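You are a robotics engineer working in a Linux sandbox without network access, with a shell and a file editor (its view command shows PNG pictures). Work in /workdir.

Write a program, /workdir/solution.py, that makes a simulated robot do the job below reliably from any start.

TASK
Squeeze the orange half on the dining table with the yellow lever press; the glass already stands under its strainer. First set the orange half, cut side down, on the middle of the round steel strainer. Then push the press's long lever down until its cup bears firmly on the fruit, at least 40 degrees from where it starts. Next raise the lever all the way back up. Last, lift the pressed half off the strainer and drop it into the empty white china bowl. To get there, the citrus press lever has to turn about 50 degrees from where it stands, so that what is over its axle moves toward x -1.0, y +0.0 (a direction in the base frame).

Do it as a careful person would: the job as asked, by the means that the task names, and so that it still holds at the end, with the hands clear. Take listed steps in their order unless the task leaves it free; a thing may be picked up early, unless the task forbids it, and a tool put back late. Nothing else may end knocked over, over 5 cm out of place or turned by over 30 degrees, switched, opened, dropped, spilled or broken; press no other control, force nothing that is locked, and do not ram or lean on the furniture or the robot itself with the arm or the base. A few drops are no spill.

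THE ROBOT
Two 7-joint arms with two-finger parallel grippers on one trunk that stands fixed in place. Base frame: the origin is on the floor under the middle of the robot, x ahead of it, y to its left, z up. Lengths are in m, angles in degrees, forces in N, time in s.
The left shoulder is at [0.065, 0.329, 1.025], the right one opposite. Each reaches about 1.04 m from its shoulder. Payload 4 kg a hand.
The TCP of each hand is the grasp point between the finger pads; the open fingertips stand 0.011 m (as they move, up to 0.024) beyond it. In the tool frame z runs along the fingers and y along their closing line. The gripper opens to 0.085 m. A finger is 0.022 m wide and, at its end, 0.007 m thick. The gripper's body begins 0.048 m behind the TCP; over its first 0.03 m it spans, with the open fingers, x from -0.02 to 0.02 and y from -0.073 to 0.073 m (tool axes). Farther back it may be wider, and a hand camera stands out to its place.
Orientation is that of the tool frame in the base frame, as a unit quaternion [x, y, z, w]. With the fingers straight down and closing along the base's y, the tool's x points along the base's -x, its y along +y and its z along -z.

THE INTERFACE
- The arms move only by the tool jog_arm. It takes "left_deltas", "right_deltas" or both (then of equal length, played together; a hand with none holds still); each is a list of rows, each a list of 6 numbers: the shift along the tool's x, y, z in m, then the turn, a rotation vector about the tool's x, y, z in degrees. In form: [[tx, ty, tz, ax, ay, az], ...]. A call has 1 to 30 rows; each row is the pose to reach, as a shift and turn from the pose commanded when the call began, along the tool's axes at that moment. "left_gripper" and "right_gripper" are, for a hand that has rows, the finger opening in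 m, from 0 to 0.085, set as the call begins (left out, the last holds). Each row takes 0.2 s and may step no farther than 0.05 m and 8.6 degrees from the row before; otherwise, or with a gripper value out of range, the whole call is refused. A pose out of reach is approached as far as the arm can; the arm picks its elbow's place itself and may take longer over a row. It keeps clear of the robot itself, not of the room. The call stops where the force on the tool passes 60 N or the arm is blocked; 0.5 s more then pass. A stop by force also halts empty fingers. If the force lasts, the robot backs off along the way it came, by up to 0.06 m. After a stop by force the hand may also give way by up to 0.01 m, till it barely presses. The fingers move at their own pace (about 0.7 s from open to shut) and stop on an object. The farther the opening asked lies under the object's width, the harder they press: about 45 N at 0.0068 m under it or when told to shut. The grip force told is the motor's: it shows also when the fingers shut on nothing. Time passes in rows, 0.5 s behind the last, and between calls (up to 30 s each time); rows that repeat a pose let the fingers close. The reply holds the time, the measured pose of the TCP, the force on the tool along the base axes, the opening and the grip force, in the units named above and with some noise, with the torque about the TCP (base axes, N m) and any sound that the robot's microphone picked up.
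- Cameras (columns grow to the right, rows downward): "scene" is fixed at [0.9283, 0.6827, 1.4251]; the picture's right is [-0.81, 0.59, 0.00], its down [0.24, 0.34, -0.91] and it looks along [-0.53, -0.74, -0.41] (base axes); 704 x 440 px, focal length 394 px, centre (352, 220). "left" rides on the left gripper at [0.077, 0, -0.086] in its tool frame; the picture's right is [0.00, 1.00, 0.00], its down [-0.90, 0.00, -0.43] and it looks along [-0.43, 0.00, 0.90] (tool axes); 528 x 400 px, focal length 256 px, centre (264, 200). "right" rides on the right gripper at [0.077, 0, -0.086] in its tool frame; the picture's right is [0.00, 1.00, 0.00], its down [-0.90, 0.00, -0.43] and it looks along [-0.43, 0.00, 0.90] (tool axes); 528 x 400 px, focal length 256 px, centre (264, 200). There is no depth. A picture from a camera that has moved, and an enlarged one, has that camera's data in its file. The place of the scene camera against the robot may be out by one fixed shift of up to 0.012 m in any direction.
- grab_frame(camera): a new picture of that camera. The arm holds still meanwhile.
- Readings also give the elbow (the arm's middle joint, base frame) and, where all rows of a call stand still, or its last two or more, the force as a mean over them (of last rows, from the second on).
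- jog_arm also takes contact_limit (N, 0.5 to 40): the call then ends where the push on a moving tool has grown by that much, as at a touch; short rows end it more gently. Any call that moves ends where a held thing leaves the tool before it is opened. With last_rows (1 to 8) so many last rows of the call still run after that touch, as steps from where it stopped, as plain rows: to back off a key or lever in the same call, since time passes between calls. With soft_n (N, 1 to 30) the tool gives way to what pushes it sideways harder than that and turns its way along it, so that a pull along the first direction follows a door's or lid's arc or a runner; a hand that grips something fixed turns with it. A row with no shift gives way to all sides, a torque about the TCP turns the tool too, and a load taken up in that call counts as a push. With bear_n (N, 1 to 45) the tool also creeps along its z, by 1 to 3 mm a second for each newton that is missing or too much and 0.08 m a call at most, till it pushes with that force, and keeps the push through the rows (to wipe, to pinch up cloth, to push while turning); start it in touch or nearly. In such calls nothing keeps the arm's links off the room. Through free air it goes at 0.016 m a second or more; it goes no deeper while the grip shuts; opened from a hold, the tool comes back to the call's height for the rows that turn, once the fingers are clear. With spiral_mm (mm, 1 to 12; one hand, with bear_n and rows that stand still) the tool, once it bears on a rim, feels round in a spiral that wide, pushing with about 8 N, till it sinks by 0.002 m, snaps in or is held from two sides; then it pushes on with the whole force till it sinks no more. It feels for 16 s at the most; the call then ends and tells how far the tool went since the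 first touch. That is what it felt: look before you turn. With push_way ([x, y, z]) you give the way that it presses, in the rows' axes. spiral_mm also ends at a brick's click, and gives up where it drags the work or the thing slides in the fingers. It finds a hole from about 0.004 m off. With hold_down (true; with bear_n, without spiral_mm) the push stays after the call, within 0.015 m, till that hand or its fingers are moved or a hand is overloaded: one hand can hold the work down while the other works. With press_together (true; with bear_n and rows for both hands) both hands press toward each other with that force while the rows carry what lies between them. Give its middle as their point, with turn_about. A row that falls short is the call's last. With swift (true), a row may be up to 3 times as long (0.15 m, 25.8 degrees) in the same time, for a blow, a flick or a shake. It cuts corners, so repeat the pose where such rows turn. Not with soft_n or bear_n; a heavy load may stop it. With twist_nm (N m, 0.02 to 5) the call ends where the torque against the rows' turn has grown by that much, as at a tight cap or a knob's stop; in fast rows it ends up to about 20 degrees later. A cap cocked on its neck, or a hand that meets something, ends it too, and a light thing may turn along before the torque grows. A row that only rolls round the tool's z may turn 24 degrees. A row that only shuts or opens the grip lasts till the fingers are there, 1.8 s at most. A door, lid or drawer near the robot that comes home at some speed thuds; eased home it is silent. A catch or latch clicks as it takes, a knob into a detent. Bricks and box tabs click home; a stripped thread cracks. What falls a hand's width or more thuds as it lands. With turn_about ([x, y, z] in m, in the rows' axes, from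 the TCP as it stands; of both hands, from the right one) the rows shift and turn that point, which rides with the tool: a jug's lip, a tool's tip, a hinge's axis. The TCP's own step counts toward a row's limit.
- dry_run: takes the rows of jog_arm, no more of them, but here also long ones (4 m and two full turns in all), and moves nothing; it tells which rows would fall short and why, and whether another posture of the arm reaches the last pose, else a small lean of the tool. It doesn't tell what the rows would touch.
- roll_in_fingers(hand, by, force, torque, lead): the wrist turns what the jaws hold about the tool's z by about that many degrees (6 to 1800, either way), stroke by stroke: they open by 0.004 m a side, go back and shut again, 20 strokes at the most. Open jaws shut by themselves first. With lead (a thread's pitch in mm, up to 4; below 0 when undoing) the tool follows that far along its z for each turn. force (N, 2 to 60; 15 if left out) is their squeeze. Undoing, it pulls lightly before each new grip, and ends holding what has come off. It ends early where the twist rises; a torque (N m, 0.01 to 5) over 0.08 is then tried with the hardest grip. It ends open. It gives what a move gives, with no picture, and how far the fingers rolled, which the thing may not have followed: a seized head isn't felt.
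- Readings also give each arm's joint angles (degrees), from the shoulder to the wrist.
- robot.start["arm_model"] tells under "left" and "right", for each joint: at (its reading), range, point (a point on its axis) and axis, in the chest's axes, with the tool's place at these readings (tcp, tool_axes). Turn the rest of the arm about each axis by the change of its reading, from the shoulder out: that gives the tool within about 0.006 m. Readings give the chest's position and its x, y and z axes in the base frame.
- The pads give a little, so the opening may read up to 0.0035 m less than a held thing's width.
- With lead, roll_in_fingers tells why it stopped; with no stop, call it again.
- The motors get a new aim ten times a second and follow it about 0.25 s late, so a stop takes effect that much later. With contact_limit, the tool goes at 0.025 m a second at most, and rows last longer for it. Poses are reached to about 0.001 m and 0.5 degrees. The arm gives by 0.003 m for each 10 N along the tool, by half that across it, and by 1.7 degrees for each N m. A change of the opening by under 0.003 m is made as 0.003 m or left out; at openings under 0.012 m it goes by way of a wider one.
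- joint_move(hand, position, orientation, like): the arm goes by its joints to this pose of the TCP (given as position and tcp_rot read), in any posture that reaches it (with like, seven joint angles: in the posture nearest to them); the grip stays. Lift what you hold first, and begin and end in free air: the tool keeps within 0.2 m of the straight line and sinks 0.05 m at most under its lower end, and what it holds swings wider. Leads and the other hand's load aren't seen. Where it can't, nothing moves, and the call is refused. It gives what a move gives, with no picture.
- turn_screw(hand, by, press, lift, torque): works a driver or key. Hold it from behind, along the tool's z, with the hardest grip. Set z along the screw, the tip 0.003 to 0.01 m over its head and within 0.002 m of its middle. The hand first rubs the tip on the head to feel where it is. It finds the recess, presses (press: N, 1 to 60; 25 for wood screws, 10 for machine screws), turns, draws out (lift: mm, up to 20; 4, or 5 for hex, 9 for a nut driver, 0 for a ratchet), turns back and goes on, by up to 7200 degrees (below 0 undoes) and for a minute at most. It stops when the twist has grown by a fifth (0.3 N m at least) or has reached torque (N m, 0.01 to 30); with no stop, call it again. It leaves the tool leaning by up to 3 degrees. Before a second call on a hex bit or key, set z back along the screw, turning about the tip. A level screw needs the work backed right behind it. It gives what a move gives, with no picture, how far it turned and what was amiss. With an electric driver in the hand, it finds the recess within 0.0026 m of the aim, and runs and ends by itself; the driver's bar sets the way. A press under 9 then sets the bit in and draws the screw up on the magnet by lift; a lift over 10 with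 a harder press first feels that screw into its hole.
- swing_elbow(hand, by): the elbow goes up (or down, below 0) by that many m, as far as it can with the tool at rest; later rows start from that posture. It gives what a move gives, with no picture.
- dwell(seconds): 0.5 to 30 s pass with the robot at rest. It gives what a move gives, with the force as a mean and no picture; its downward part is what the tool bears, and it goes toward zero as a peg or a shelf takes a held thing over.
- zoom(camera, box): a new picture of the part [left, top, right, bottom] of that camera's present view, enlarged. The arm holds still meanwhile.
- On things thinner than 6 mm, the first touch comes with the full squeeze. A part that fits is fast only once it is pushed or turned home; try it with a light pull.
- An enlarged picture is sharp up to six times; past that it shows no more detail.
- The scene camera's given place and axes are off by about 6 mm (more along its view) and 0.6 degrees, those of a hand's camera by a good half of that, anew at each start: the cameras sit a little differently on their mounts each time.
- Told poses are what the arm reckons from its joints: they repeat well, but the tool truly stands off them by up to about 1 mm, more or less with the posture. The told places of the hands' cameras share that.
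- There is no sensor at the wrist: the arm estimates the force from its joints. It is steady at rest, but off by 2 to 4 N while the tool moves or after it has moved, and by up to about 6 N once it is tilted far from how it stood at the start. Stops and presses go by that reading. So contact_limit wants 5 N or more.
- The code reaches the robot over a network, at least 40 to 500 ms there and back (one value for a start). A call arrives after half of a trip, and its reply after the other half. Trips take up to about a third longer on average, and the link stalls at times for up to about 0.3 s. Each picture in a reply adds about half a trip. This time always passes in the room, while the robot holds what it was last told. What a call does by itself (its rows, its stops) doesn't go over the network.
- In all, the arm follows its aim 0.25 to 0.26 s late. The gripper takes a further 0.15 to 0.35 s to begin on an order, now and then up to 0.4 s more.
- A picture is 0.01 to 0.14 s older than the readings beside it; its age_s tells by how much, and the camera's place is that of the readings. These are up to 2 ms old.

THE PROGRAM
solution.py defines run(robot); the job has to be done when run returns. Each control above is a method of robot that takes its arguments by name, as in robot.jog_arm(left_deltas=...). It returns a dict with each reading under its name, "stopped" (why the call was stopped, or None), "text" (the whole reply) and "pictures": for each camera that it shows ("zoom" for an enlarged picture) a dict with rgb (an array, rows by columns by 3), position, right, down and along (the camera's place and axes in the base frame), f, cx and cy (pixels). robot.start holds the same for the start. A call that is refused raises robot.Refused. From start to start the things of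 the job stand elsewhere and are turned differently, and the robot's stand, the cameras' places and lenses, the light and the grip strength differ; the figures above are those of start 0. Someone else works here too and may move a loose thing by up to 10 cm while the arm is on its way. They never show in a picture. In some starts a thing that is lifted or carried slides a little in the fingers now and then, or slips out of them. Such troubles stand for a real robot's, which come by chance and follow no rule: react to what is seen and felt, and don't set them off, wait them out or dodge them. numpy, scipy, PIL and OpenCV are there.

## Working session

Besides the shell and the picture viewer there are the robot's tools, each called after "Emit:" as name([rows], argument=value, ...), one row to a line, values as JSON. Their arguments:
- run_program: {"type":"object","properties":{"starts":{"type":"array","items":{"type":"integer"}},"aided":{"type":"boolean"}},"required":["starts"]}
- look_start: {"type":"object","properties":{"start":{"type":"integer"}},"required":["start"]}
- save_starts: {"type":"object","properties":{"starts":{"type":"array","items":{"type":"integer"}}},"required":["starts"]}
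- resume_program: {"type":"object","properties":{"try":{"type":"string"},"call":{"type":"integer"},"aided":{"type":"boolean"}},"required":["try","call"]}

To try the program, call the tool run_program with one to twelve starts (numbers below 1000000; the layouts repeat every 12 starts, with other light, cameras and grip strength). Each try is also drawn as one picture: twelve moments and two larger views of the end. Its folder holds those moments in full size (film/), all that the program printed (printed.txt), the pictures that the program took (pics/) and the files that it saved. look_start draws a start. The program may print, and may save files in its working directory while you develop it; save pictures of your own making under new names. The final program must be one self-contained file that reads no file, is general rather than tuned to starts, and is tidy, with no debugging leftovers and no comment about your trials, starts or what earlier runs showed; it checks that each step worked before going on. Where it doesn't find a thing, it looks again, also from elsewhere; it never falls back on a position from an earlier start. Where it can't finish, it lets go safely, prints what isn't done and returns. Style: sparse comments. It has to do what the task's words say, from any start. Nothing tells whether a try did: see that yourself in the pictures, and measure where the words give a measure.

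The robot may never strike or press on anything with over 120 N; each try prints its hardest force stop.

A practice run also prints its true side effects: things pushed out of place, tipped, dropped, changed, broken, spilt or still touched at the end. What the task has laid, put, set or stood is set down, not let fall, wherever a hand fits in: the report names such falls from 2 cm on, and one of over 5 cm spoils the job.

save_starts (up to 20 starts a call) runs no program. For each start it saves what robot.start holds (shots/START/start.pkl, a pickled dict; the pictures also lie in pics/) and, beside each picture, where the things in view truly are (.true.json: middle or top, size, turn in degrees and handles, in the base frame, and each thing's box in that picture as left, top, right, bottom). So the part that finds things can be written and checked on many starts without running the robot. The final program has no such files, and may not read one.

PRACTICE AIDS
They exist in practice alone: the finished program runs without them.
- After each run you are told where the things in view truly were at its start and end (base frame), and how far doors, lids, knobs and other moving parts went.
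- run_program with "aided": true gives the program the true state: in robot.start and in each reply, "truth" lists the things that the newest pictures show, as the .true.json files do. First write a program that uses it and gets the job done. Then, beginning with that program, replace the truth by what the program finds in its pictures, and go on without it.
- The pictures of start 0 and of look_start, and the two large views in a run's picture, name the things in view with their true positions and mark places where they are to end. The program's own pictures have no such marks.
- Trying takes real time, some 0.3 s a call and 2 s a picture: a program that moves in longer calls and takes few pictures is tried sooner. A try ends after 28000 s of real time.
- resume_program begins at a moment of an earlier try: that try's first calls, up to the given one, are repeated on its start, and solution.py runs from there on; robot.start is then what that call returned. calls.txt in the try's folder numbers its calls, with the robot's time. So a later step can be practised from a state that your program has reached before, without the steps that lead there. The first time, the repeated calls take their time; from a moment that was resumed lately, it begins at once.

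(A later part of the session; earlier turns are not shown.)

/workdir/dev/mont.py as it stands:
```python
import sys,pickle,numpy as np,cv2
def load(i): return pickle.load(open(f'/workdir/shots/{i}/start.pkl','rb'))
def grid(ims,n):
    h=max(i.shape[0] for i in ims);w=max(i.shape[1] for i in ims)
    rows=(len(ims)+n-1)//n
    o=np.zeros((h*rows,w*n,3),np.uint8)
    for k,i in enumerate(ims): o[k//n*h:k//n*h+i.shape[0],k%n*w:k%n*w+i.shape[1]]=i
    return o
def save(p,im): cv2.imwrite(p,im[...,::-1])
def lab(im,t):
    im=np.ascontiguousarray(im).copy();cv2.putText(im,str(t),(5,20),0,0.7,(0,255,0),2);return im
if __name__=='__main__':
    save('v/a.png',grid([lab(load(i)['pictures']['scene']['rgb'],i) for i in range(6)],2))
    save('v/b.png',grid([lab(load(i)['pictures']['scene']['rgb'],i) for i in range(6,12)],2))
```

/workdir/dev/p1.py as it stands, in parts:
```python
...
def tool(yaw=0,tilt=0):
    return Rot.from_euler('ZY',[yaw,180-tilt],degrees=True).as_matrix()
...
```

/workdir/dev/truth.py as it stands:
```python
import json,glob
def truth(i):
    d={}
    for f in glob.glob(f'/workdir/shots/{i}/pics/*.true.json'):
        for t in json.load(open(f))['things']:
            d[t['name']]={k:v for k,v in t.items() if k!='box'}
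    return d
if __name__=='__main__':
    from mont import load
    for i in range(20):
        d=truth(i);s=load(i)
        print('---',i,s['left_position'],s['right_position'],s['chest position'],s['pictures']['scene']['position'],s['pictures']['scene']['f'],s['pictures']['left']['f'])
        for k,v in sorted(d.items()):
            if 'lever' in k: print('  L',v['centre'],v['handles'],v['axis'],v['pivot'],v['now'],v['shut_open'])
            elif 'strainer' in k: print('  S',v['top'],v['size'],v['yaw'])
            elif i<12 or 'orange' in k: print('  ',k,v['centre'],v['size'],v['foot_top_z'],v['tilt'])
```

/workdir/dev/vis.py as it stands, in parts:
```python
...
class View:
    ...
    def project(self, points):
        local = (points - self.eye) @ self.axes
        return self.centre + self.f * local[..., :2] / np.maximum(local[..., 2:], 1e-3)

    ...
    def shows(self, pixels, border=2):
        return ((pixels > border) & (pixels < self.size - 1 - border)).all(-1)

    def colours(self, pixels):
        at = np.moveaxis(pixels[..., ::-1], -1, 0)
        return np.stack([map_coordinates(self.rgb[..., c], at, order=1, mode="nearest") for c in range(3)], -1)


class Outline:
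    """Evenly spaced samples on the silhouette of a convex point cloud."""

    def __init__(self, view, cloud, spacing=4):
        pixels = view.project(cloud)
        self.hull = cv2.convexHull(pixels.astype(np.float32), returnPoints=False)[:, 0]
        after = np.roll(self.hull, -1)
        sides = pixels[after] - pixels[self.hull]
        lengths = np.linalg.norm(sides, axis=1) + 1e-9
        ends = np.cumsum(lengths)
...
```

```bash
cd /workdir; cat > dev/c4.py <<'E'
import sys,time,glob; sys.path.insert(0,'/workdir/dev')
from mont import *
from vis import *
from c3 import press
from truth import truth
np.set_printoptions(precision=2,suppress=True,linewidth=170)
G,fix=pickle.load(open('dev/bundle.pkl','rb'))
def st(v,pts):
    px=v.project(pts);ok=v.shows(px)
    if ok.sum()<10: return ''
    c=v.colours(px[ok]);c=c[c[:,0]>45] if (c[:,0]>45).sum()>5 else c
    rho=(c[:,1]-c[:,2])/np.maximum(c[:,0]-c[:,2],1);sat=(c[:,0]-c[:,2])/c[:,0]
    return '%s %s R%3d'%(np.percentile(rho,[15,50,85]),np.percentile(sat,[15,50,85]),np.median(c[:,0]))
rng=np.random.default_rng(0)
for i in range(20):
    s=load(i);T=truth(i);S=np.array(T['citrus press strainer']['top']);o=np.array(T['orange half']['centre'])
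    for c in('left','right'):
        v=View(s['pictures'][c],fix[i,c])
        b=S+np.c_[rng.uniform(-0.14,-0.09,300),rng.uniform(-0.07,0.07,300),np.full(300,-0.15)]
        d=rng.normal(size=(300,3));d*=0.026/np.linalg.norm(d,axis=1)[:,None];d[:,2]=0.005
        t=np.c_[rng.uniform(0.46,0.51,300),S[1]+rng.uniform(-0.1,0.08,300),np.full(300,0.79)]
        print(i,c[0],'B',st(v,b),'O',st(v,o+d),'T',st(v,t))
E
python dev/c4.py
```

```text
0 l B [0.68 0.68 0.68] [0.74 0.75 0.77] R232 O [0.41 0.58 0.69] [0.62 0.81 0.89] R240 T [0.43 0.44 0.46] [0.47 0.48 0.5 ] R167
0 r B [0.66 0.68 0.7 ] [0.78 0.82 0.88] R188 O [0.45 0.57 0.64] [0.73 0.85 0.9 ] R201 T [0.44 0.45 0.47] [0.52 0.55 0.59] R131
1 l B [0.65 0.65 0.66] [0.7  0.72 0.75] R204 O [0.4  0.48 0.55] [0.64 0.85 0.91] R207 T [0.44 0.46 0.47] [0.43 0.45 0.48] R129
1 r B [0.69 0.69 0.7 ] [0.77 0.8  0.82] R191 O  T [0.47 0.48 0.5 ] [0.43 0.46 0.49] R122
2 l B [0.63 0.64 0.64] [0.71 0.73 0.75] R202 O [0.42 0.48 0.54] [0.75 0.86 0.9 ] R208 T [0.42 0.44 0.45] [0.45 0.47 0.48] R125
2 r B [0.67 0.68 0.69] [0.79 0.82 0.84] R186 O [0.43 0.49 0.55] [0.68 0.85 0.9 ] R200 T [0.45 0.47 0.48] [0.45 0.47 0.5 ] R117
3 l B [0.68 0.69 0.69] [0.66 0.68 0.71] R192 O [0.42 0.48 0.53] [0.71 0.88 0.92] R183 T [0.45 0.47 0.49] [0.38 0.4  0.43] R117
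3 r B [0.66 0.67 0.68] [0.83 0.86 0.9 ] R165 O  T [0.42 0.44 0.45] [0.46 0.5  0.55] R 97
4 l B [0.65 0.66 0.67] [0.76 0.77 0.78] R171 O [0.38 0.49 0.56] [0.63 0.84 0.93] R177 T [0.38 0.41 0.43] [0.44 0.46 0.48] R112
4 r B [0.68 0.7  0.71] [0.78 0.81 0.87] R189 O [0.45 0.53 0.59] [0.74 0.86 0.9 ] R200 T [0.42 0.44 0.46] [0.41 0.45 0.49] R116
5 l B [0.69 0.7  0.71] [0.68 0.71 0.74] R147 O [0.46 0.52 0.57] [0.7  0.86 0.91] R153 T [0.47 0.5  0.52] [0.39 0.42 0.45] R 92
5 r B [0.68 0.7  0.71] [0.75 0.8  0.83] R162 O [0.45 0.5  0.55] [0.7  0.84 0.89] R167 T [0.44 0.46 0.48] [0.4  0.43 0.47] R101
6 l B [0.68 0.69 0.7 ] [0.67 0.7  0.73] R191 O [0.45 0.53 0.58] [0.69 0.84 0.9 ] R197 T [0.44 0.47 0.48] [0.41 0.44 0.47] R145
6 r B [0.68 0.69 0.7 ] [0.81 0.84 0.89] R174 O  T [0.44 0.46 0.47] [0.49 0.53 0.56] R131
7 l B [0.65 0.66 0.66] [0.68 0.7  0.72] R211 O [0.41 0.49 0.55] [0.67 0.84 0.89] R218 T [0.43 0.45 0.46] [0.42 0.43 0.45] R137
7 r B [0.6  0.64 0.65] [0.71 0.82 0.85] R209 O [0.42 0.45 0.49] [0.7  0.82 0.9 ] R221 T [0.42 0.43 0.44] [0.48 0.51 0.54] R136
8 l B [0.65 0.66 0.67] [0.69 0.72 0.74] R161 O [0.47 0.55 0.61] [0.77 0.88 0.93] R210 T [0.47 0.5  0.53] [0.44 0.49 0.52] R 96
8 r B [0.62 0.63 0.63] [0.84 0.87 0.89] R192 O [0.44 0.47 0.52] [0.85 0.91 0.94] R219 T [0.44 0.45 0.46] [0.57 0.59 0.62] R117
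9 l B [0.63 0.64 0.65] [0.72 0.75 0.76] R199 O [0.41 0.5  0.58] [0.69 0.84 0.93] R196 T [0.43 0.45 0.46] [0.49 0.51 0.53] R126
9 r B [0.66 0.67 0.68] [0.8  0.83 0.89] R210 O [0.42 0.55 0.61] [0.63 0.85 0.91] R232 T [0.44 0.45 0.45] [0.5  0.53 0.57] R130
10 l B [0.64 0.65 0.66] [0.62 0.64 0.66] R223 O [0.44 0.49 0.54] [0.71 0.84 0.91] R214 T [0.42 0.44 0.46] [0.39 0.41 0.43] R148
10 r B [0.71 0.71 0.72] [0.78 0.81 0.84] R186 O  T [0.46 0.48 0.49] [0.42 0.45 0.49] R116
11 l B [0.75 0.76 0.76] [0.69 0.7  0.71] R211 O [0.44 0.56 0.62] [0.5  0.81 0.91] R208 T [0.47 0.51 0.55] [0.31 0.33 0.35] R134
11 r B [0.78 0.79 0.8 ] [0.75 0.79 0.85] R156 O [0.48 0.55 0.61] [0.69 0.84 0.91] R160 T [0.52 0.54 0.56] [0.26 0.33 0.38] R 95
12 l B [0.65 0.66 0.67] [0.79 0.8  0.82] R203 O [0.44 0.55 0.6 ] [0.68 0.84 0.93] R217 T [0.43 0.44 0.46] [0.54 0.55 0.57] R140
12 r B [0.71 0.72 0.73] [0.79 0.82 0.87] R207 O [0.45 0.55 0.64] [0.74 0.86 0.91] R207 T [0.48 0.5  0.51] [0.5  0.53 0.56] R138
13 l B [0.66 0.67 0.67] [0.66 0.68 0.71] R228 O [0.4  0.46 0.5 ] [0.75 0.87 0.93] R197 T [0.42 0.44 0.45] [0.4  0.42 0.44] R150
13 r B [0.67 0.67 0.68] [0.79 0.84 0.88] R190 O  T [0.42 0.44 0.46] [0.45 0.48 0.52] R113
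14 l B [0.67 0.67 0.68] [0.69 0.72 0.75] R191 O [0.44 0.51 0.58] [0.76 0.9  0.92] R195 T [0.48 0.5  0.51] [0.45 0.47 0.5 ] R119
14 r B [0.68 0.69 0.7 ] [0.84 0.88 0.92] R158 O [0.4  0.45 0.51] [0.72 0.91 0.95] R156 T [0.45 0.47 0.49] [0.48 0.53 0.58] R 94
15 l B [0.65 0.67 0.68] [0.72 0.75 0.78] R194 O [0.42 0.52 0.59] [0.74 0.88 0.93] R207 T [0.43 0.44 0.47] [0.43 0.46 0.49] R119
15 r B [0.71 0.73 0.74] [0.79 0.83 0.87] R182 O  T [0.46 0.48 0.5 ] [0.43 0.47 0.52] R112
16 l B [0.67 0.68 0.68] [0.76 0.77 0.79] R214 O [0.4  0.51 0.58] [0.73 0.88 0.92] R188 T [0.44 0.46 0.46] [0.51 0.52 0.54] R140
16 r B [0.61 0.62 0.63] [0.85 0.88 0.92] R217 O [0.39 0.45 0.5 ] [0.78 0.88 0.93] R197 T [0.4  0.41 0.42] [0.6  0.63 0.66] R133
17 l B [0.65 0.66 0.67] [0.67 0.7  0.73] R188 O [0.43 0.49 0.55] [0.67 0.84 0.89] R192 T [0.41 0.43 0.45] [0.38 0.4  0.42] R119
17 r B [0.67 0.69 0.69] [0.78 0.81 0.84] R179 O [0.45 0.5  0.54] [0.72 0.84 0.91] R192 T [0.45 0.48 0.5 ] [0.45 0.48 0.52] R112
18 l B [0.67 0.68 0.69] [0.71 0.74 0.77] R231 O [0.4  0.5  0.56] [0.6  0.84 0.9 ] R202 T [0.42 0.44 0.46] [0.45 0.47 0.5 ] R157
18 r B [0.68 0.69 0.7 ] [0.81 0.83 0.87] R228 O  T [0.42 0.43 0.45] [0.48 0.5  0.55] R158
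19 l B [0.71 0.72 0.73] [0.66 0.68 0.71] R227 O [0.43 0.53 0.59] [0.73 0.87 0.92] R212 T [0.42 0.43 0.45] [0.43 0.45 0.47] R157
19 r B [0.65 0.71 0.73] [0.59 0.81 0.87] R227 O [0.41 0.49 0.55] [0.72 0.87 0.92] R195 T [0.4  0.42 0.44] [0.44 0.48 0.51] R141
```

```bash
cd /workdir; cat > dev/s1_vision.py <<'E'
"""Squeeze an orange half in a lever press, then put the pressed half into the bowl.

The hand on the fruit's side carries the fruit and steadies the press; the other works the lever.
Things are located by fitting their known shapes to the hand cameras' pictures.
"""
from collections import namedtuple

import cv2
import numpy as np
from scipy.ndimage import map_coordinates
from scipy.spatial import cKDTree
from scipy.spatial.transform import Rotation

X, Y, Z = np.eye(3)
ORIGIN = np.zeros(3)

# The press's own frame: on the table under the strainer's middle, x toward the column.
BASE_X, BASE_Y, BASE_TOP = (-0.151, 0.109), 0.085, 0.0205
STRAINER_TOP, STRAINER_RADIUS = 0.170, 0.0564
PIVOT = np.array([0.085, 0.0, 0.243])
LEVER_UP = np.radians(60)
HANDLE_GRIP = 0.26
FRUIT_RADIUS, FRUIT_HEIGHT = 0.036, 0.032
BOWL_RADIUS, BOWL_HEIGHT, BOWL_FLOOR = 0.095, 0.074, 0.006

YELLOWNESS = np.array([0.0, 1.0, -1.0])
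ORANGENESS = np.array([1.0, -0.6, -0.4])
BRIGHTNESS = np.array([0.33, 0.34, 0.33])


# ---------------------------------------------------------------- geometry

def unit(vector):
    return vector / np.linalg.norm(vector)


def turn(rotvec):
    return Rotation.from_rotvec(rotvec).as_matrix()


def ring(centre, axis, radius, count=40):
    a = unit(np.cross(axis, Y if abs(axis[1]) < 0.9 else X))
    t = np.linspace(0, 2 * np.pi, count, endpoint=False)[:, None]
    return centre + radius * (np.cos(t) * a + np.sin(t) * np.cross(axis, a))


def lathe(origin, axis, profile, steps=1):
    """Points on a body of revolution given as (height, radius) pairs."""
    at = np.linspace(0, len(profile) - 1, (len(profile) - 1) * steps + 1)
    heights, radii = (np.interp(at, range(len(profile)), column) for column in np.transpose(profile))
    return np.vstack([ring(origin + h * axis, axis, r) for h, r in zip(heights, radii)])


def grid(xs, ys, z):
    return np.stack(np.broadcast_arrays(xs[:, None], ys[None, :], z), -1)


def patch(centre, reach, step):
    steps = np.arange(-reach, reach + step / 2, step)
    return centre + grid(steps, steps, 0.0)


BALL = np.vstack([ring(np.sin(a) * Z, Z, np.cos(a), 16) for a in np.linspace(-np.pi / 2, np.pi / 2, 9)])
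BASE = np.vstack([0.0102 * BALL + [x, y, 0.0102]
                  for x in (BASE_X[0] + 0.0102, BASE_X[1] - 0.0102) for y in (0.0102 - BASE_Y, BASE_Y - 0.0102)])
RIM = lathe(ORIGIN, Z, [(0.1695, STRAINER_RADIUS), (0.1766, STRAINER_RADIUS)])
FUNNEL = lathe(ORIGIN, Z, [(0.128, 0.011), (0.163, 0.055)])
HUB = lathe(PIVOT, Y, [(-0.019, 0.011), (0.019, 0.011)])
DOME = lathe(ORIGIN, Z, [(0.034 * np.sin(a) - 0.002, FRUIT_RADIUS * np.cos(a)) for a in np.linspace(0.06, 1.52, 12)])


class Press:
    """A pose of the press: x, y, table height, yaw and the lever's elevation."""

    def __init__(self, pose):
        self.pose = np.array(pose, float)
        self.origin, self.yaw, self.elevation = self.pose[:3], self.pose[3], self.pose[4]
        self.axes = turn(self.yaw * Z)
        self.table = self.origin[2]
        self.strainer = self.origin + STRAINER_TOP * Z

    def place(self, points):
        return self.origin + np.asarray(points) @ self.axes.T

    def local(self, points):
        return (points - self.origin) @ self.axes

    @staticmethod
    def lever_axes(elevation):
        """Along the lever, and the way that its end moves when it is raised."""
        c, s = np.cos(elevation), np.sin(elevation)
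        return np.array([-c, 0, s]), np.array([s, 0, c])

    def lever(self, elevation, steps=1):
        along, up = self.lever_axes(elevation)
        return (lathe(PIVOT, along, [(0, 0.0072), (0.196, 0.0072)], steps),
                lathe(PIVOT, along, [(0.196, 0.0126), (0.291, 0.0126)], steps),
                lathe(PIVOT + 0.085 * along, -up, [(0.0425, 0.0293), (0.0622, 0.0488)], steps))

    def parts(self):
        rod, handle, cup = self.lever(self.elevation)
        parts = [(BASE, YELLOWNESS), (FUNNEL, YELLOWNESS), (HUB, YELLOWNESS), (rod, YELLOWNESS),
                 (RIM, None), (handle, None), (cup, None)]
        return [(self.place(cloud), colour) for cloud, colour in parts]

    def surface(self):
        base = grid(np.linspace(*BASE_X, 27), np.linspace(-BASE_Y, BASE_Y, 18), BASE_TOP).reshape(-1, 3)
        glass = lathe(ORIGIN, Z, [(BASE_TOP, 0.036), (0.14, 0.036), (0.165, STRAINER_RADIUS), (0.177, STRAINER_RADIUS)], 8)
        column = lathe(PIVOT[0] * X, Z, [(BASE_TOP, 0.018), (0.255, 0.018)], 16)
        return self.place(np.vstack([base, glass, column, *self.lever(self.elevation, 12)]))

    def floor(self, points):
        """Height of the table, or of the base plate, under these points."""
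        x, y, _ = np.moveaxis(self.local(points), -1, 0)
        return self.table + BASE_TOP * ((x > BASE_X[0]) & (x < BASE_X[1]) & (abs(y) < BASE_Y))


class Fruit(namedtuple("Fruit", "face axis")):
    """The middle of the cut face, and the direction from there to the peel's pole."""

    def cloud(self):
        return self.face + DOME @ Rotation.align_vectors(self.axis, Z)[0].as_matrix().T

    @property
    def tilt(self):
        return np.degrees(np.arccos(np.clip(self.axis[2], -1, 1)))


# ---------------------------------------------------------------- pictures

class View:
    """A picture with its camera; `fix` corrects the camera's mount (shift and turn in its own axes)."""

    def __init__(self, picture, fix=np.zeros(6)):
        axes = np.array([picture[key] for key in ("right", "down", "along")]).T
        self.eye = np.array(picture["position"]) + axes @ fix[:3]
        self.axes = axes @ turn(fix[3:])
        self.f = picture["f"]
        self.centre = np.array([picture["cx"], picture["cy"]]) - 0.5
        self.rgb = np.asarray(picture["rgb"], np.float32)
        self.size = np.array(self.rgb.shape[1::-1])

    def depth(self, points):
        return (points - self.eye) @ self.axes[:, 2]

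    def project(self, points):
        local = (points - self.eye) @ self.axes
        return self.centre + self.f * local[..., :2] / np.maximum(local[..., 2:], 1e-3)

    def shows(self, pixels):
        return ((pixels > 2) & (pixels < self.size - 3)).all(-1)

    def colours(self, pixels):
        at = np.moveaxis(pixels[..., ::-1], -1, 0)
        return np.stack([map_coordinates(self.rgb[..., c], at, order=1, mode="nearest") for c in range(3)], -1)

    def read(self, image, points):
        """Values of an image of this view at a 2-D array of points; 0 outside the picture."""
        return cv2.remap(image.astype(np.float32), self.project(points).astype(np.float32), None, cv2.INTER_LINEAR)

    def warm(self, hues, saturation):
        """Mask of saturated pixels whose hue lies in this range, from red (0) to yellow (1)."""
        r, g, b = np.moveaxis(cv2.blur(self.rgb, (3, 3)), -1, 0)
        hue = (g - b) / np.maximum(r - b, 1)
        return (hue > hues[0]) & (hue < hues[1]) & (r - b > saturation * r) & (r > 50)


class Outline:
    """Evenly spaced samples on the silhouette of a convex point cloud."""

    def __init__(self, view, cloud, spacing=4):
        pixels = view.project(cloud)
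        hull = cv2.convexHull(pixels.astype(np.float32), returnPoints=False)[:, 0]
        after = np.roll(hull, -1)
        sides = pixels[after] - pixels[hull]
        lengths = np.linalg.norm(sides, axis=1) + 1e-9
        ends = np.cumsum(lengths)
        at = np.linspace(0, ends[-1], int(np.clip(ends[-1] / spacing, 12, 300)), endpoint=False)
        k = np.searchsorted(ends, at, side="right")
        self.view, self.polygon = view, pixels[hull].astype(np.float32)
        self.first, self.second, self.share = hull[k], after[k], 1 - ((ends[k] - at) / lengths[k])[:, None]
        self.normals = (sides / lengths[:, None])[k] @ [[0, -1], [1, 0]]
        self.pixels = self.follow(cloud)

    def follow(self, cloud):
        first, second = self.view.project(cloud[self.first]), self.view.project(cloud[self.second])
        return first + (second - first) * self.share

    def covers(self, pixels):
        return np.array([cv2.pointPolygonTest(self.polygon, tuple(p), True) > -1.5 for p in pixels.tolist()], bool)

    def edges(self, colour, reach):
        """Offset and strength of the edge near each sample where `colour` falls (None: any change)."""
        steps = np.arange(-reach - 2, reach + 2.1, 0.5)
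        profile = self.view.colours(self.pixels[:, None] + steps[:, None] * self.normals[:, None])
        drop = (profile[:, :-6] + profile[:, 1:-5] - profile[:, 5:-1] - profile[:, 6:]) / 2
        response = np.linalg.norm(drop, axis=-1) / 2 if colour is None else drop @ colour
        steps = steps[3:-3]
        best = (response * np.exp(-0.5 * (steps / reach) ** 2))[:, 1:-1].argmax(1) + 1
        before, peak, after = (response[np.arange(len(best)), best + k] for k in (-1, 0, 1))
        shift = 0.25 * (before - after) / np.minimum(before - 2 * peak + after, -1e-6)
        return steps[best] + np.clip(shift, -0.5, 0.5), peak * (peak >= np.maximum(before, after))


def fit(views, model, guess, spread, reaches):
    """Fit model(parameters) -> [(convex cloud, colour)] to the views' edges.

    Returns the parameters and, for each part, the share of its outline that lies on an edge.
    """
    guess, spread = np.array(guess, float), np.array(spread, float)
    now = guess.copy()
    for reach in reaches:
        parts, marks, weights, owners = model(now), [], [], []
        for view in views:
            outlines = {k: Outline(view, cloud) for k, (cloud, _) in enumerate(parts) if view.depth(cloud).min() > 0.02}
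            for k, outline in outlines.items():
                free = view.shows(outline.pixels)
                for other in outlines.values():
                    if other is not outline:
                        free &= ~other.covers(outline.pixels)
                offset, strength = outline.edges(parts[k][1], reach)
                marks.append((k, outline, offset))
                weights.append(free * np.clip((strength - 6) / 25, 0, 1))
                owners.append(np.where(free, k, -1))
        if not marks:
            return now, np.zeros(len(parts))

        def misfit(parameters):
            moved = model(parameters)
            return np.concatenate([((o.follow(moved[k][0]) - o.pixels) * o.normals).sum(1) - offset
                                   for k, o, offset in marks])

        weight, owner, error = np.concatenate(weights), np.concatenate(owners), misfit(now)
        slope = np.array([(misfit(now + step) - error) * 100 for step in np.diag(spread / 100)]).T
        change = np.zeros(len(now))
        for scale in np.geomspace(reach, max(0.6, reach / 5), 8):
            weighted = slope.T * weight / (1 + ((error + slope @ change) / scale) ** 2)
            change = -np.linalg.solve(weighted @ slope + np.eye(len(now)), weighted @ error + (now - guess) / spread)
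        now += change * spread
    good = (weight > 0.15) & (abs(error + slope @ change) < 1.3)
    return now, np.array([good[owner == k].sum() / max((owner == k).sum(), 15) for k in range(len(parts))])


def calibrate(picture, tool):
    """The correction of a hand camera's mount, from the light strips on the sides of its open fingers."""
    view = View(picture)
    strips = [tool.place([[0.0128, side * y, z] for y in (0.0431, 0.0483) for z in (-0.0277, 0.0058)]) for side in (-1, 1)]

    def model(fix):
        return [(view.eye + ((s - view.eye) @ view.axes - fix[:3]) @ turn(fix[3:]) @ view.axes.T, BRIGHTNESS) for s in strips]

    steps = np.arange(-0.012, 0.0121, 0.001)
    shifts = np.stack(np.meshgrid(steps, steps, steps[::2]), -1).reshape(-1, 1, 3)
    score = 0
    for cloud in strips:
        outline = Outline(view, cloud, 8)
        points = cloud[outline.first] + (cloud[outline.second] - cloud[outline.first]) * outline.share
        pixels = view.project(points - shifts @ view.axes.T)
        drop = (view.colours(pixels - 2 * outline.normals) - view.colours(pixels + 2 * outline.normals)) @ BRIGHTNESS
        score = score + np.clip(drop, -10, 30).sum(1)
    fix, quality = fit([view], model, [*shifts[score.argmax(), 0], 0, 0, 0], [0.004] * 6, (4, 3, 2, 2))
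    return fix if quality.mean() > 0.45 else None


def fit_press(views, guess, spread, reaches=(8, 5, 3, 2)):
    """The press near a guess, and how well its base and its lever are seen."""
    pose, quality = fit(views, lambda p: Press(p).parts(), guess.pose, spread, reaches)
    return Press(pose), quality[0], max(quality[3], quality[5])


def find_press(views):
    """Search the space before the robot for the yellow base plate, then fit the whole press."""
    step = 0.008
    window = patch(ORIGIN, 22 * step, step)
    kernels = {}
    for yaw in np.radians(np.arange(-48, 49, 8)):
        x, y, _ = np.moveaxis(abs(window @ turn(yaw * Z)), -1, 0)
        outside = np.maximum(x - (BASE_X[1] - BASE_X[0]) / 2, y - BASE_Y)
        kernels[yaw] = (outside < 0) * 1.0 - ((outside > 0.004) & (outside < 0.03))
    yellow = [view.warm((0.56, 0.95), 0.55) - 0.3 for view in views]
    best = (-np.inf,)
    for height in np.arange(0.55, 1.02, 0.01):
        points = grid(np.arange(0.3, 1.1, step), np.arange(-0.7, 0.7, step), height)
        plan = sum(view.read(mask, points) for view, mask in zip(views, yellow))
        for yaw, kernel in kernels.items():
            score = cv2.filter2D(plan, -1, kernel, borderType=cv2.BORDER_CONSTANT)
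            if score.max() > best[0]:
                best = score.max(), points.reshape(-1, 3)[score.argmax()], yaw
    _, middle, yaw = best
    origin = middle - turn(yaw * Z) @ [np.mean(BASE_X), 0, BASE_TOP / 2]
    press, base_seen, _ = fit_press(views, Press([*origin, yaw, LEVER_UP]), [0.02, 0.02, 0.02, 0.1, 0.02], (12, 8, 5, 3, 2))
    return press if base_seen > 0.45 else None


def fit_fruit(views, guess, spread, reaches=(8, 5, 3, 2)):
    """The fruit near a guess, and how well it is seen; spread is (sideways, height, tilt)."""
    across = ring(ORIGIN, guess.axis, 1, 4)[:2]
    cloud = guess.cloud() - guess.face

    def model(p):
        return [(p[:3] + cloud @ turn(p[3:] @ across).T, ORANGENESS)]

    p, quality = fit(views, model, [*guess.face, 0, 0], np.repeat(spread, (2, 1, 2)), reaches)
    return Fruit(p[:3], turn(p[3:] @ across) @ guess.axis), quality[0]


def fruit_spots(view, places, count=3):
    """Those of the places where the view shows an orange blob of the fruit's size."""
    places = places[view.shows(view.project(places)) & (view.depth(places) > 0.06)]
    if not len(places):
        return []
    centres = places + 0.012 * Z
    rays = centres - view.eye
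    first = np.cross(rays, view.axes[:, 1])
    first, second = (a / np.linalg.norm(a, axis=1, keepdims=True) for a in (first, np.cross(rays, first)))
    t = np.linspace(0, 2 * np.pi, 16, endpoint=False)[:, None]
    around = np.cos(t) * first[:, None] + np.sin(t) * second[:, None]
    inner, outer = centres[:, None] + 0.021 * around, centres[:, None] + 0.043 * around
    orangeness = cv2.blur(view.rgb, (3, 3)) @ ORANGENESS
    contrast = np.clip(view.read(orangeness, inner) - view.read(orangeness, outer), -60, 60).mean(1)
    score = contrast * view.read(view.warm((0.3, 0.76), 0.6), inner).mean(1)
    spots = []
    while len(spots) < count and score.max() > 10:
        spots.append(places[score.argmax()])
        score[np.linalg.norm(view.project(places) - view.project(spots[-1]), axis=1)
              < view.f * FRUIT_RADIUS / view.depth(spots[-1])] = 0
    return spots


def find_fruit(views, places):
    """The fruit resting at one of the places, on its cut side or on its peel; the first view is searched."""
    best, best_quality = None, 0.5
    for spot in fruit_spots(views[0], places):
        fruit, quality = fit_fruit(views, Fruit(spot, Z), (0.02, 0.002, 0.02))
        if quality > 0.85:
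            return fruit
        quality += 0.1
        if quality > best_quality:
            best, best_quality = fruit, quality
        ray = spot + 0.012 * Z - views[0].eye
        face = views[0].eye + ray * (1 + 0.012 / ray[2]) + 0.008 * Z
        for lean in ring(ORIGIN, Z, 0.55, 6):
            fruit, quality = fit_fruit(views, Fruit(face, unit(lean - Z)), (0.02, 0.002, 0.4))
            if quality > best_quality and fruit.tilt > 90:
                best, best_quality = fruit, quality
    return best


def find_bowl(view, table, near=None):
    """The middle of the bowl's foot: a plain white disc with a dark edge, in the plane of its rim."""
    step = 0.003
    points = patch((table + BOWL_HEIGHT) * Z + (0.7 * X if near is None else near * (X + Y)), 0.6 if near is None else 0.25, step)
    known = ~cv2.dilate(view.warm((0.3, 0.76), 0.7).astype(np.uint8), np.ones((7, 7))).astype(bool)
    known[int(view.centre[1] + 0.12 * view.f):] = False
    known = view.read(known, points) > 0.99
    rgb = view.read(view.rgb, points) + 1
    grey = rgb @ BRIGHTNESS
    marked = grey < 0.8 * cv2.morphologyEx(grey, cv2.MORPH_CLOSE, np.ones((7, 7)))
    plain = (rgb.min(-1) > 0.58 * rgb.max(-1)) & (grey > 0.4 * np.percentile(view.rgb, 97)) & ~marked
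    edge = cv2.dilate((~plain & known).astype(np.uint8), np.ones((3, 3)))
    radius = np.linalg.norm(patch(ORIGIN, 35 * step, step), axis=-1)

    def share(mask, zone):
        hit, seen = (cv2.filter2D(m.astype(np.float32), -1, zone / zone.sum(), borderType=cv2.BORDER_CONSTANT)
                     for m in (mask * known, known))
        return hit / np.maximum(seen, 0.6)

    score = share(plain, radius < BOWL_RADIUS - 0.012) ** 3 * share(edge, abs(radius - BOWL_RADIUS) < step)
    global DBG; DBG = score, points, plain, known
    return points.reshape(-1, 3)[score.argmax()] - BOWL_HEIGHT * Z if score.max() > 0.45 else None
E
cat > dev/t1.py <<'E'
import sys,time,glob; sys.path.insert(0,'/workdir/dev')
from mont import *
import s1_vision as V
from s1_vision import *
from truth import truth
np.set_printoptions(precision=1,suppress=True,linewidth=170)
class Tool:
    def __init__(s,r,c): s.p=np.array(r[c+'_position']);s.R=Rotation.from_quat(r[c+'_tcp_rot']).as_matrix()
    def place(s,x): return s.p+np.array(x)@s.R.T
def places(press):
    P=grid(np.arange(0.35,1.0,0.006),np.arange(-0.6,0.7,0.006),0).reshape(-1,3);P[:,2]=press.floor(P);return P
if __name__=='__main__':
  for st in(1,2,3,9):
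    L=pickle.load(open(f'runs/009_start{st}/log.pkl','rb'));s=load(st);T=truth(st)
    fix={c:calibrate(s['pictures'][c],Tool(s,c)) for c in('left','right')}
    W={}
    for l in L:
        if l[1]!='scene': W.setdefault((l[0],l[1]),View(l[2],fix[l[1]]))
    S=np.array(T['citrus press strainer']['top']);O=np.array(T['orange half']['centre'])-[0,0,0.016];B=np.array(T['china bowl']['centre'])
    t=time.time();p=find_press([W['survey','left'],W['survey','right']]);print(st,'press',(p.strainer-S)*1000,np.degrees(p.pose[3:]),round(time.time()-t,2))
    t=time.time();p,a,b=fit_press([W['survey','left'],W['survey','right'],W['watch','right']],p,[0.01,0.01,0.01,0.05,0.05]);print('  press',(p.strainer-S)*1000,np.degrees(p.pose[3:]),round(a,2),round(b,2),round(time.time()-t,2))
    for k in(('survey','left'),('survey','right'),('pre','left'),('near','left')):
        t=time.time();f=find_fruit([W[k]],places(p));print('  fruit',k,f and((f.face-O)*1000,round(f.tilt,1)),round(time.time()-t,2))
    for k in(('start','left'),('survey','left'),('survey','right'),('pre','left')):
        t=time.time();b=find_bowl(W[k],p.table);sc,pts=V.DBG[:2];far=np.linalg.norm(pts[...,:2]-B[:2],axis=-1)>0.06
        print('  bowl',k,None if b is None else (b-B)[:2]*1000,round(sc.max(),2),round(sc[far].max(),2),round(time.time()-t,2))
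E
python dev/t1.py
```

```text
1 press [-2.  -3.7  0.2] [-0.7 59.5] 0.79
  press [-1.5 -3.7  0.1] [-0.7 59.2] 0.48 0.27 0.07
  fruit ('survey', 'left') (array([ 0. , -1.3,  0. ]), np.float64(0.0)) 0.14
  fruit ('survey', 'right') (array([-0.8, -4.3,  0.4]), np.float64(0.1)) 0.06
  fruit ('pre', 'left') None 0.12
  fruit ('near', 'left') None 0.13
  bowl ('start', 'left') None 0.44 0.44 0.08
  bowl ('survey', 'left') [-1. -3.] 0.63 0.48 0.07
  bowl ('survey', 'right') None 0.45 0.45 0.08
  bowl ('pre', 'left') None 0.15 0.15 0.08
2 press [ 1.2 -2.2 -2.4] [ 0.1 58.4] 0.77
  press [-1.9 -3.  -3. ] [-0.2 59. ] 0.44 0.39 0.08
  fruit ('survey', 'left') (array([ 1.3, -0.7, -2.3]), np.float64(0.3)) 0.06
  fruit ('survey', 'right') (array([-3.1, -2.3, -2.9]), np.float64(0.0)) 0.06
  fruit ('pre', 'left') None 0.11
  fruit ('near', 'left') (array([0. , 0. , 0.2]), np.float64(0.2)) 0.14
  bowl ('start', 'left') [-398. -131.] 0.5 0.5 0.08
  bowl ('survey', 'left') [-2.  1.] 0.48 0.41 0.08
  bowl ('survey', 'right') [-5. -8.] 0.67 0.48 0.08
  bowl ('pre', 'left') None 0.2 0.2 0.09
3 press [-1.2 -0.3 -0.5] [-0.6 59. ] 0.77
  press [-1.   0.  -0.5] [-0.5 59.2] 0.52 0.41 0.08
  fruit ('survey', 'left') (array([-0.6,  0.7, -0.5]), np.float64(0.0)) 0.12
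  fruit ('survey', 'right') (array([-1. ,  0.5, -0.5]), np.float64(0.1)) 0.12
  fruit ('pre', 'left') (array([-1. ,  1. , -1.3]), np.float64(0.1)) 0.04
  fruit ('near', 'left') (array([-0.1,  1. , -1.2]), np.float64(0.1)) 0.03
  bowl ('start', 'left') [-337. -145.] 0.54 0.54 0.08
  bowl ('survey', 'left') [11.  2.] 0.67 0.57 0.07
  bowl ('survey', 'right') [-4.  2.] 0.55 0.52 0.08
  bowl ('pre', 'left') None 0.32 0.32 0.08Traceback (most recent call last):
  File "/workdir/dev/t1.py", line 20, in <module>
    t=time.time();p=find_press([W['survey','left'],W['survey','right']]);print(st,'press',(p.strainer-S)*1000,np.degrees(p.pose[3:]),round(time.time()-t,2))
                                                                                           ^^^^^^^^^^
AttributeError: 'NoneType' object has no attribute 'strainer'
```

```bash
cd /workdir; cat > dev/dbg.py <<'E'
import sys; sys.path.insert(0,'/workdir/dev')
from mont import *
def draw(V,view,parts,k=3,reach=2,crop=None):
    im=cv2.resize(view.rgb.astype(np.uint8),None,fx=k,fy=k,interpolation=cv2.INTER_CUBIC)
    for c,col in parts:
        if view.depth(c).min()<0.02: continue
        o=V.Outline(view,c);off,st=o.edges(col,reach)
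        for p,n,f,s in zip(o.pixels,o.normals,off,st):
            a=(p+.5)*k;b=(p+f*n+.5)*k
            if abs(a).max()>1e4: continue
            cv2.circle(im,(int(a[0]),int(a[1])),2 if k>2 else 1,(0,255,0) if s>10 and abs(f)<1.3 else (0,0,255),-1)
            if s>10: cv2.circle(im,(int(b[0]),int(b[1])),1,(255,0,0),-1)
    if crop: im=im[crop[1]*k:crop[3]*k,crop[0]*k:crop[2]*k]
    return im
E
cat > dev/t2.py <<'E'
from t1 import *
from dbg import draw
ims=[]
for st in(1,9):
    L=pickle.load(open(f'runs/009_start{st}/log.pkl','rb'));s=load(st);T=truth(st)
    fix={c:calibrate(s['pictures'][c],Tool(s,c)) for c in('left','right')};print({k:v*1000 for k,v in fix.items()})
    W={}
    for l in L:
        if l[1]!='scene': W.setdefault((l[0],l[1]),View(l[2],fix[l[1]]))
    S=np.array(T['citrus press strainer']['top']);O=np.array(T['orange half']['centre'])-[0,0,0.016]
    p,a,b=fit_press([W['survey','left'],W['survey','right']],Press([*(S-0.17*Z),0,1.038]),[0.01,0.01,0.01,0.05,0.05]);print(p.strainer-S,a,b)
    parts=p.parts()+[(Fruit(O,Z).cloud(),ORANGENESS)]
    ims+=[draw(V,W['survey','left'],parts,4,crop=(30,50,280,290)),draw(V,W['survey','right'],parts,4,crop=(260,80,510,320))]
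save('v/a.png',grid_(ims,2))
E
sed -i 's/^from mont import \*/from mont import *\nfrom mont import grid as grid_/' dev/t1.py; python dev/t2.py
```

```text
{'left': array([-0.9, -2.4, -4.1,  0.5,  1.1, -0.2]), 'right': array([-0.6, -1.3, -2.2, -0.6, -0. , -0.1])}
[-0. -0.  0.] 0.6206896551724138 0.4
{'left': array([-1.9,  1.1,  6.7, -0.9,  1.8,  3.4]), 'right': array([-2.6, -4.5, -1.9,  0.7, -1.7, -2.6])}
[-0. -0.  0.] 0.4134078212290503 0.4666666666666667
```

View /workdir/v/a.png

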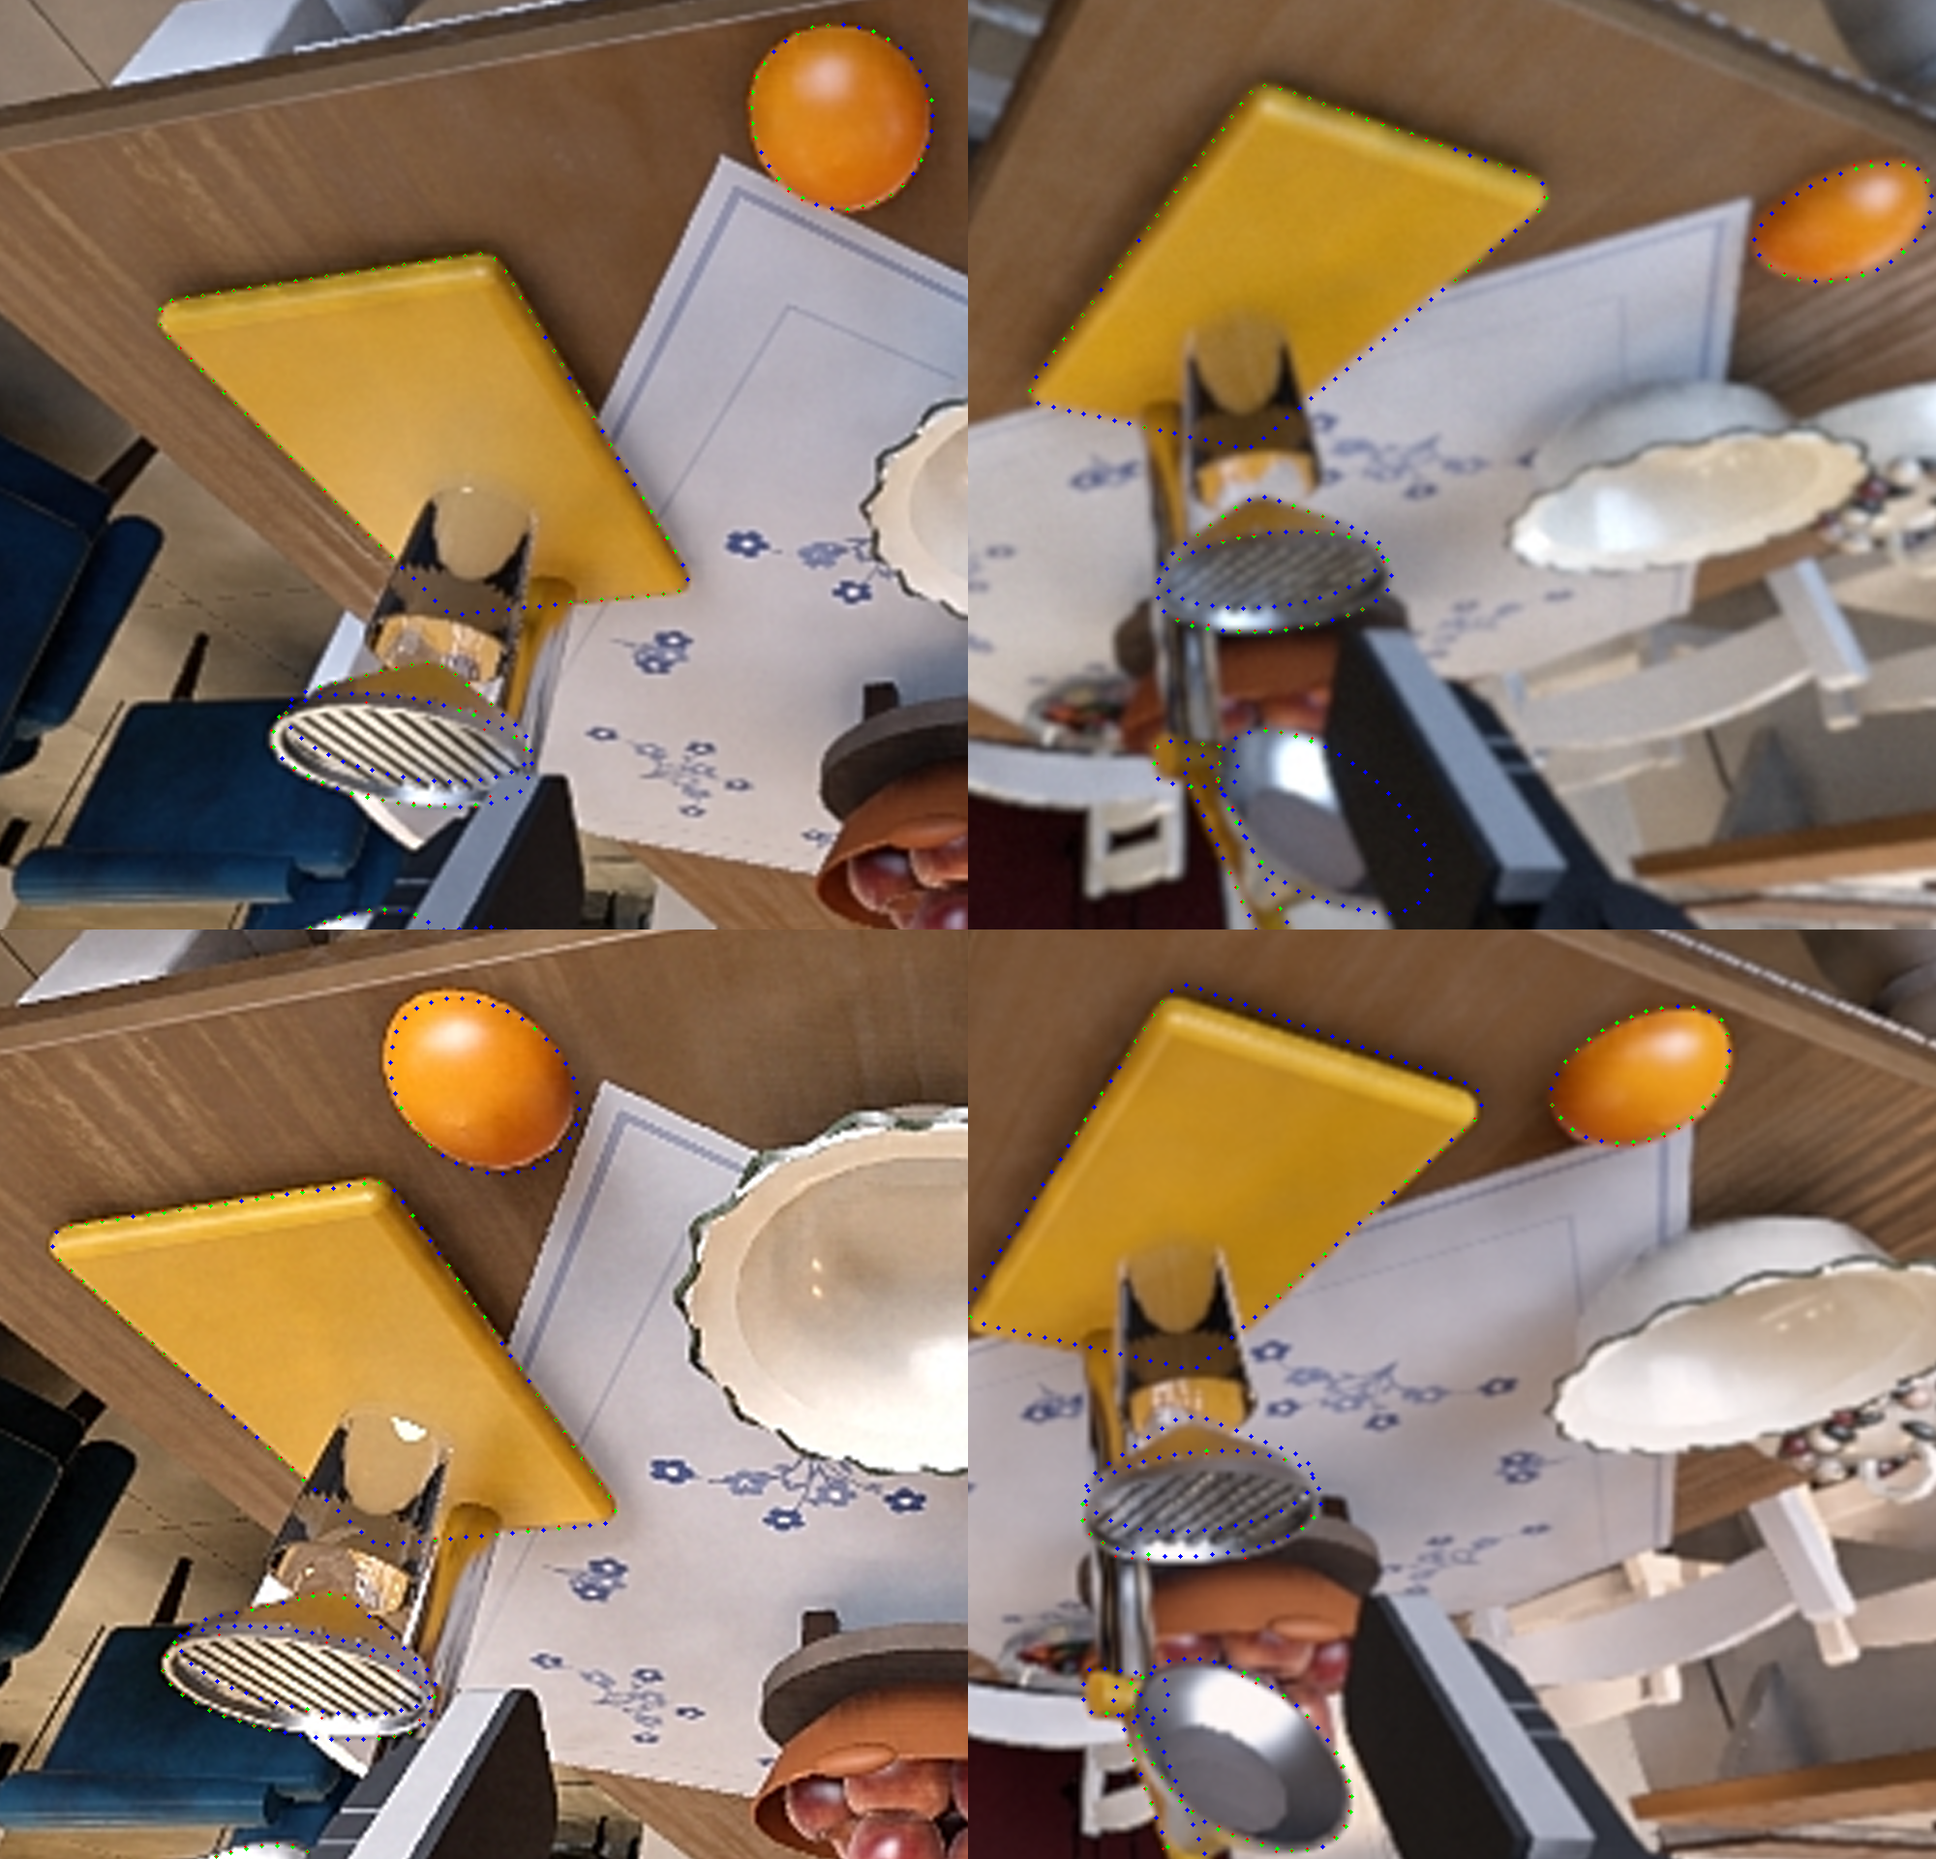

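```bash
cd /workdir; cat > dev/t3.py <<'E'
from t1 import *
ims=[]
for st in(1,2,3,9):
    L=pickle.load(open(f'runs/009_start{st}/log.pkl','rb'));s=load(st);T=truth(st)
    fix={c:calibrate(s['pictures'][c],Tool(s,c)) for c in('left','right')}
    W={}
    for l in L:
        if l[1]!='scene': W.setdefault((l[0],l[1]),View(l[2],fix[l[1]]))
    v=W['survey','left'];find_bowl(v,0.79);sc,pts,plain,known=V.DBG
    rgb=v.read(v.rgb,pts).astype(np.uint8)
    B=np.array(T['china bowl']['centre']);c=np.unravel_index(np.linalg.norm(pts[...,:2]-B[:2],axis=-1).argmin(),sc.shape)
    sl=np.s_[c[0]-70:c[0]+70,c[1]-80:c[1]+130]
    up=lambda a:cv2.resize(np.ascontiguousarray(a[sl]),None,fx=3,fy=3,interpolation=cv2.INTER_NEAREST)
    g=lambda a:np.repeat((a*255).clip(0,255).astype(np.uint8)[...,None],3,-1)
    ims+=[up(rgb),up(g(plain*0.8+~known*0.2)),up(g(sc))]
save('v/a.png',grid_(ims,3))
E
python dev/t3.py
```

```text
(no output)
```

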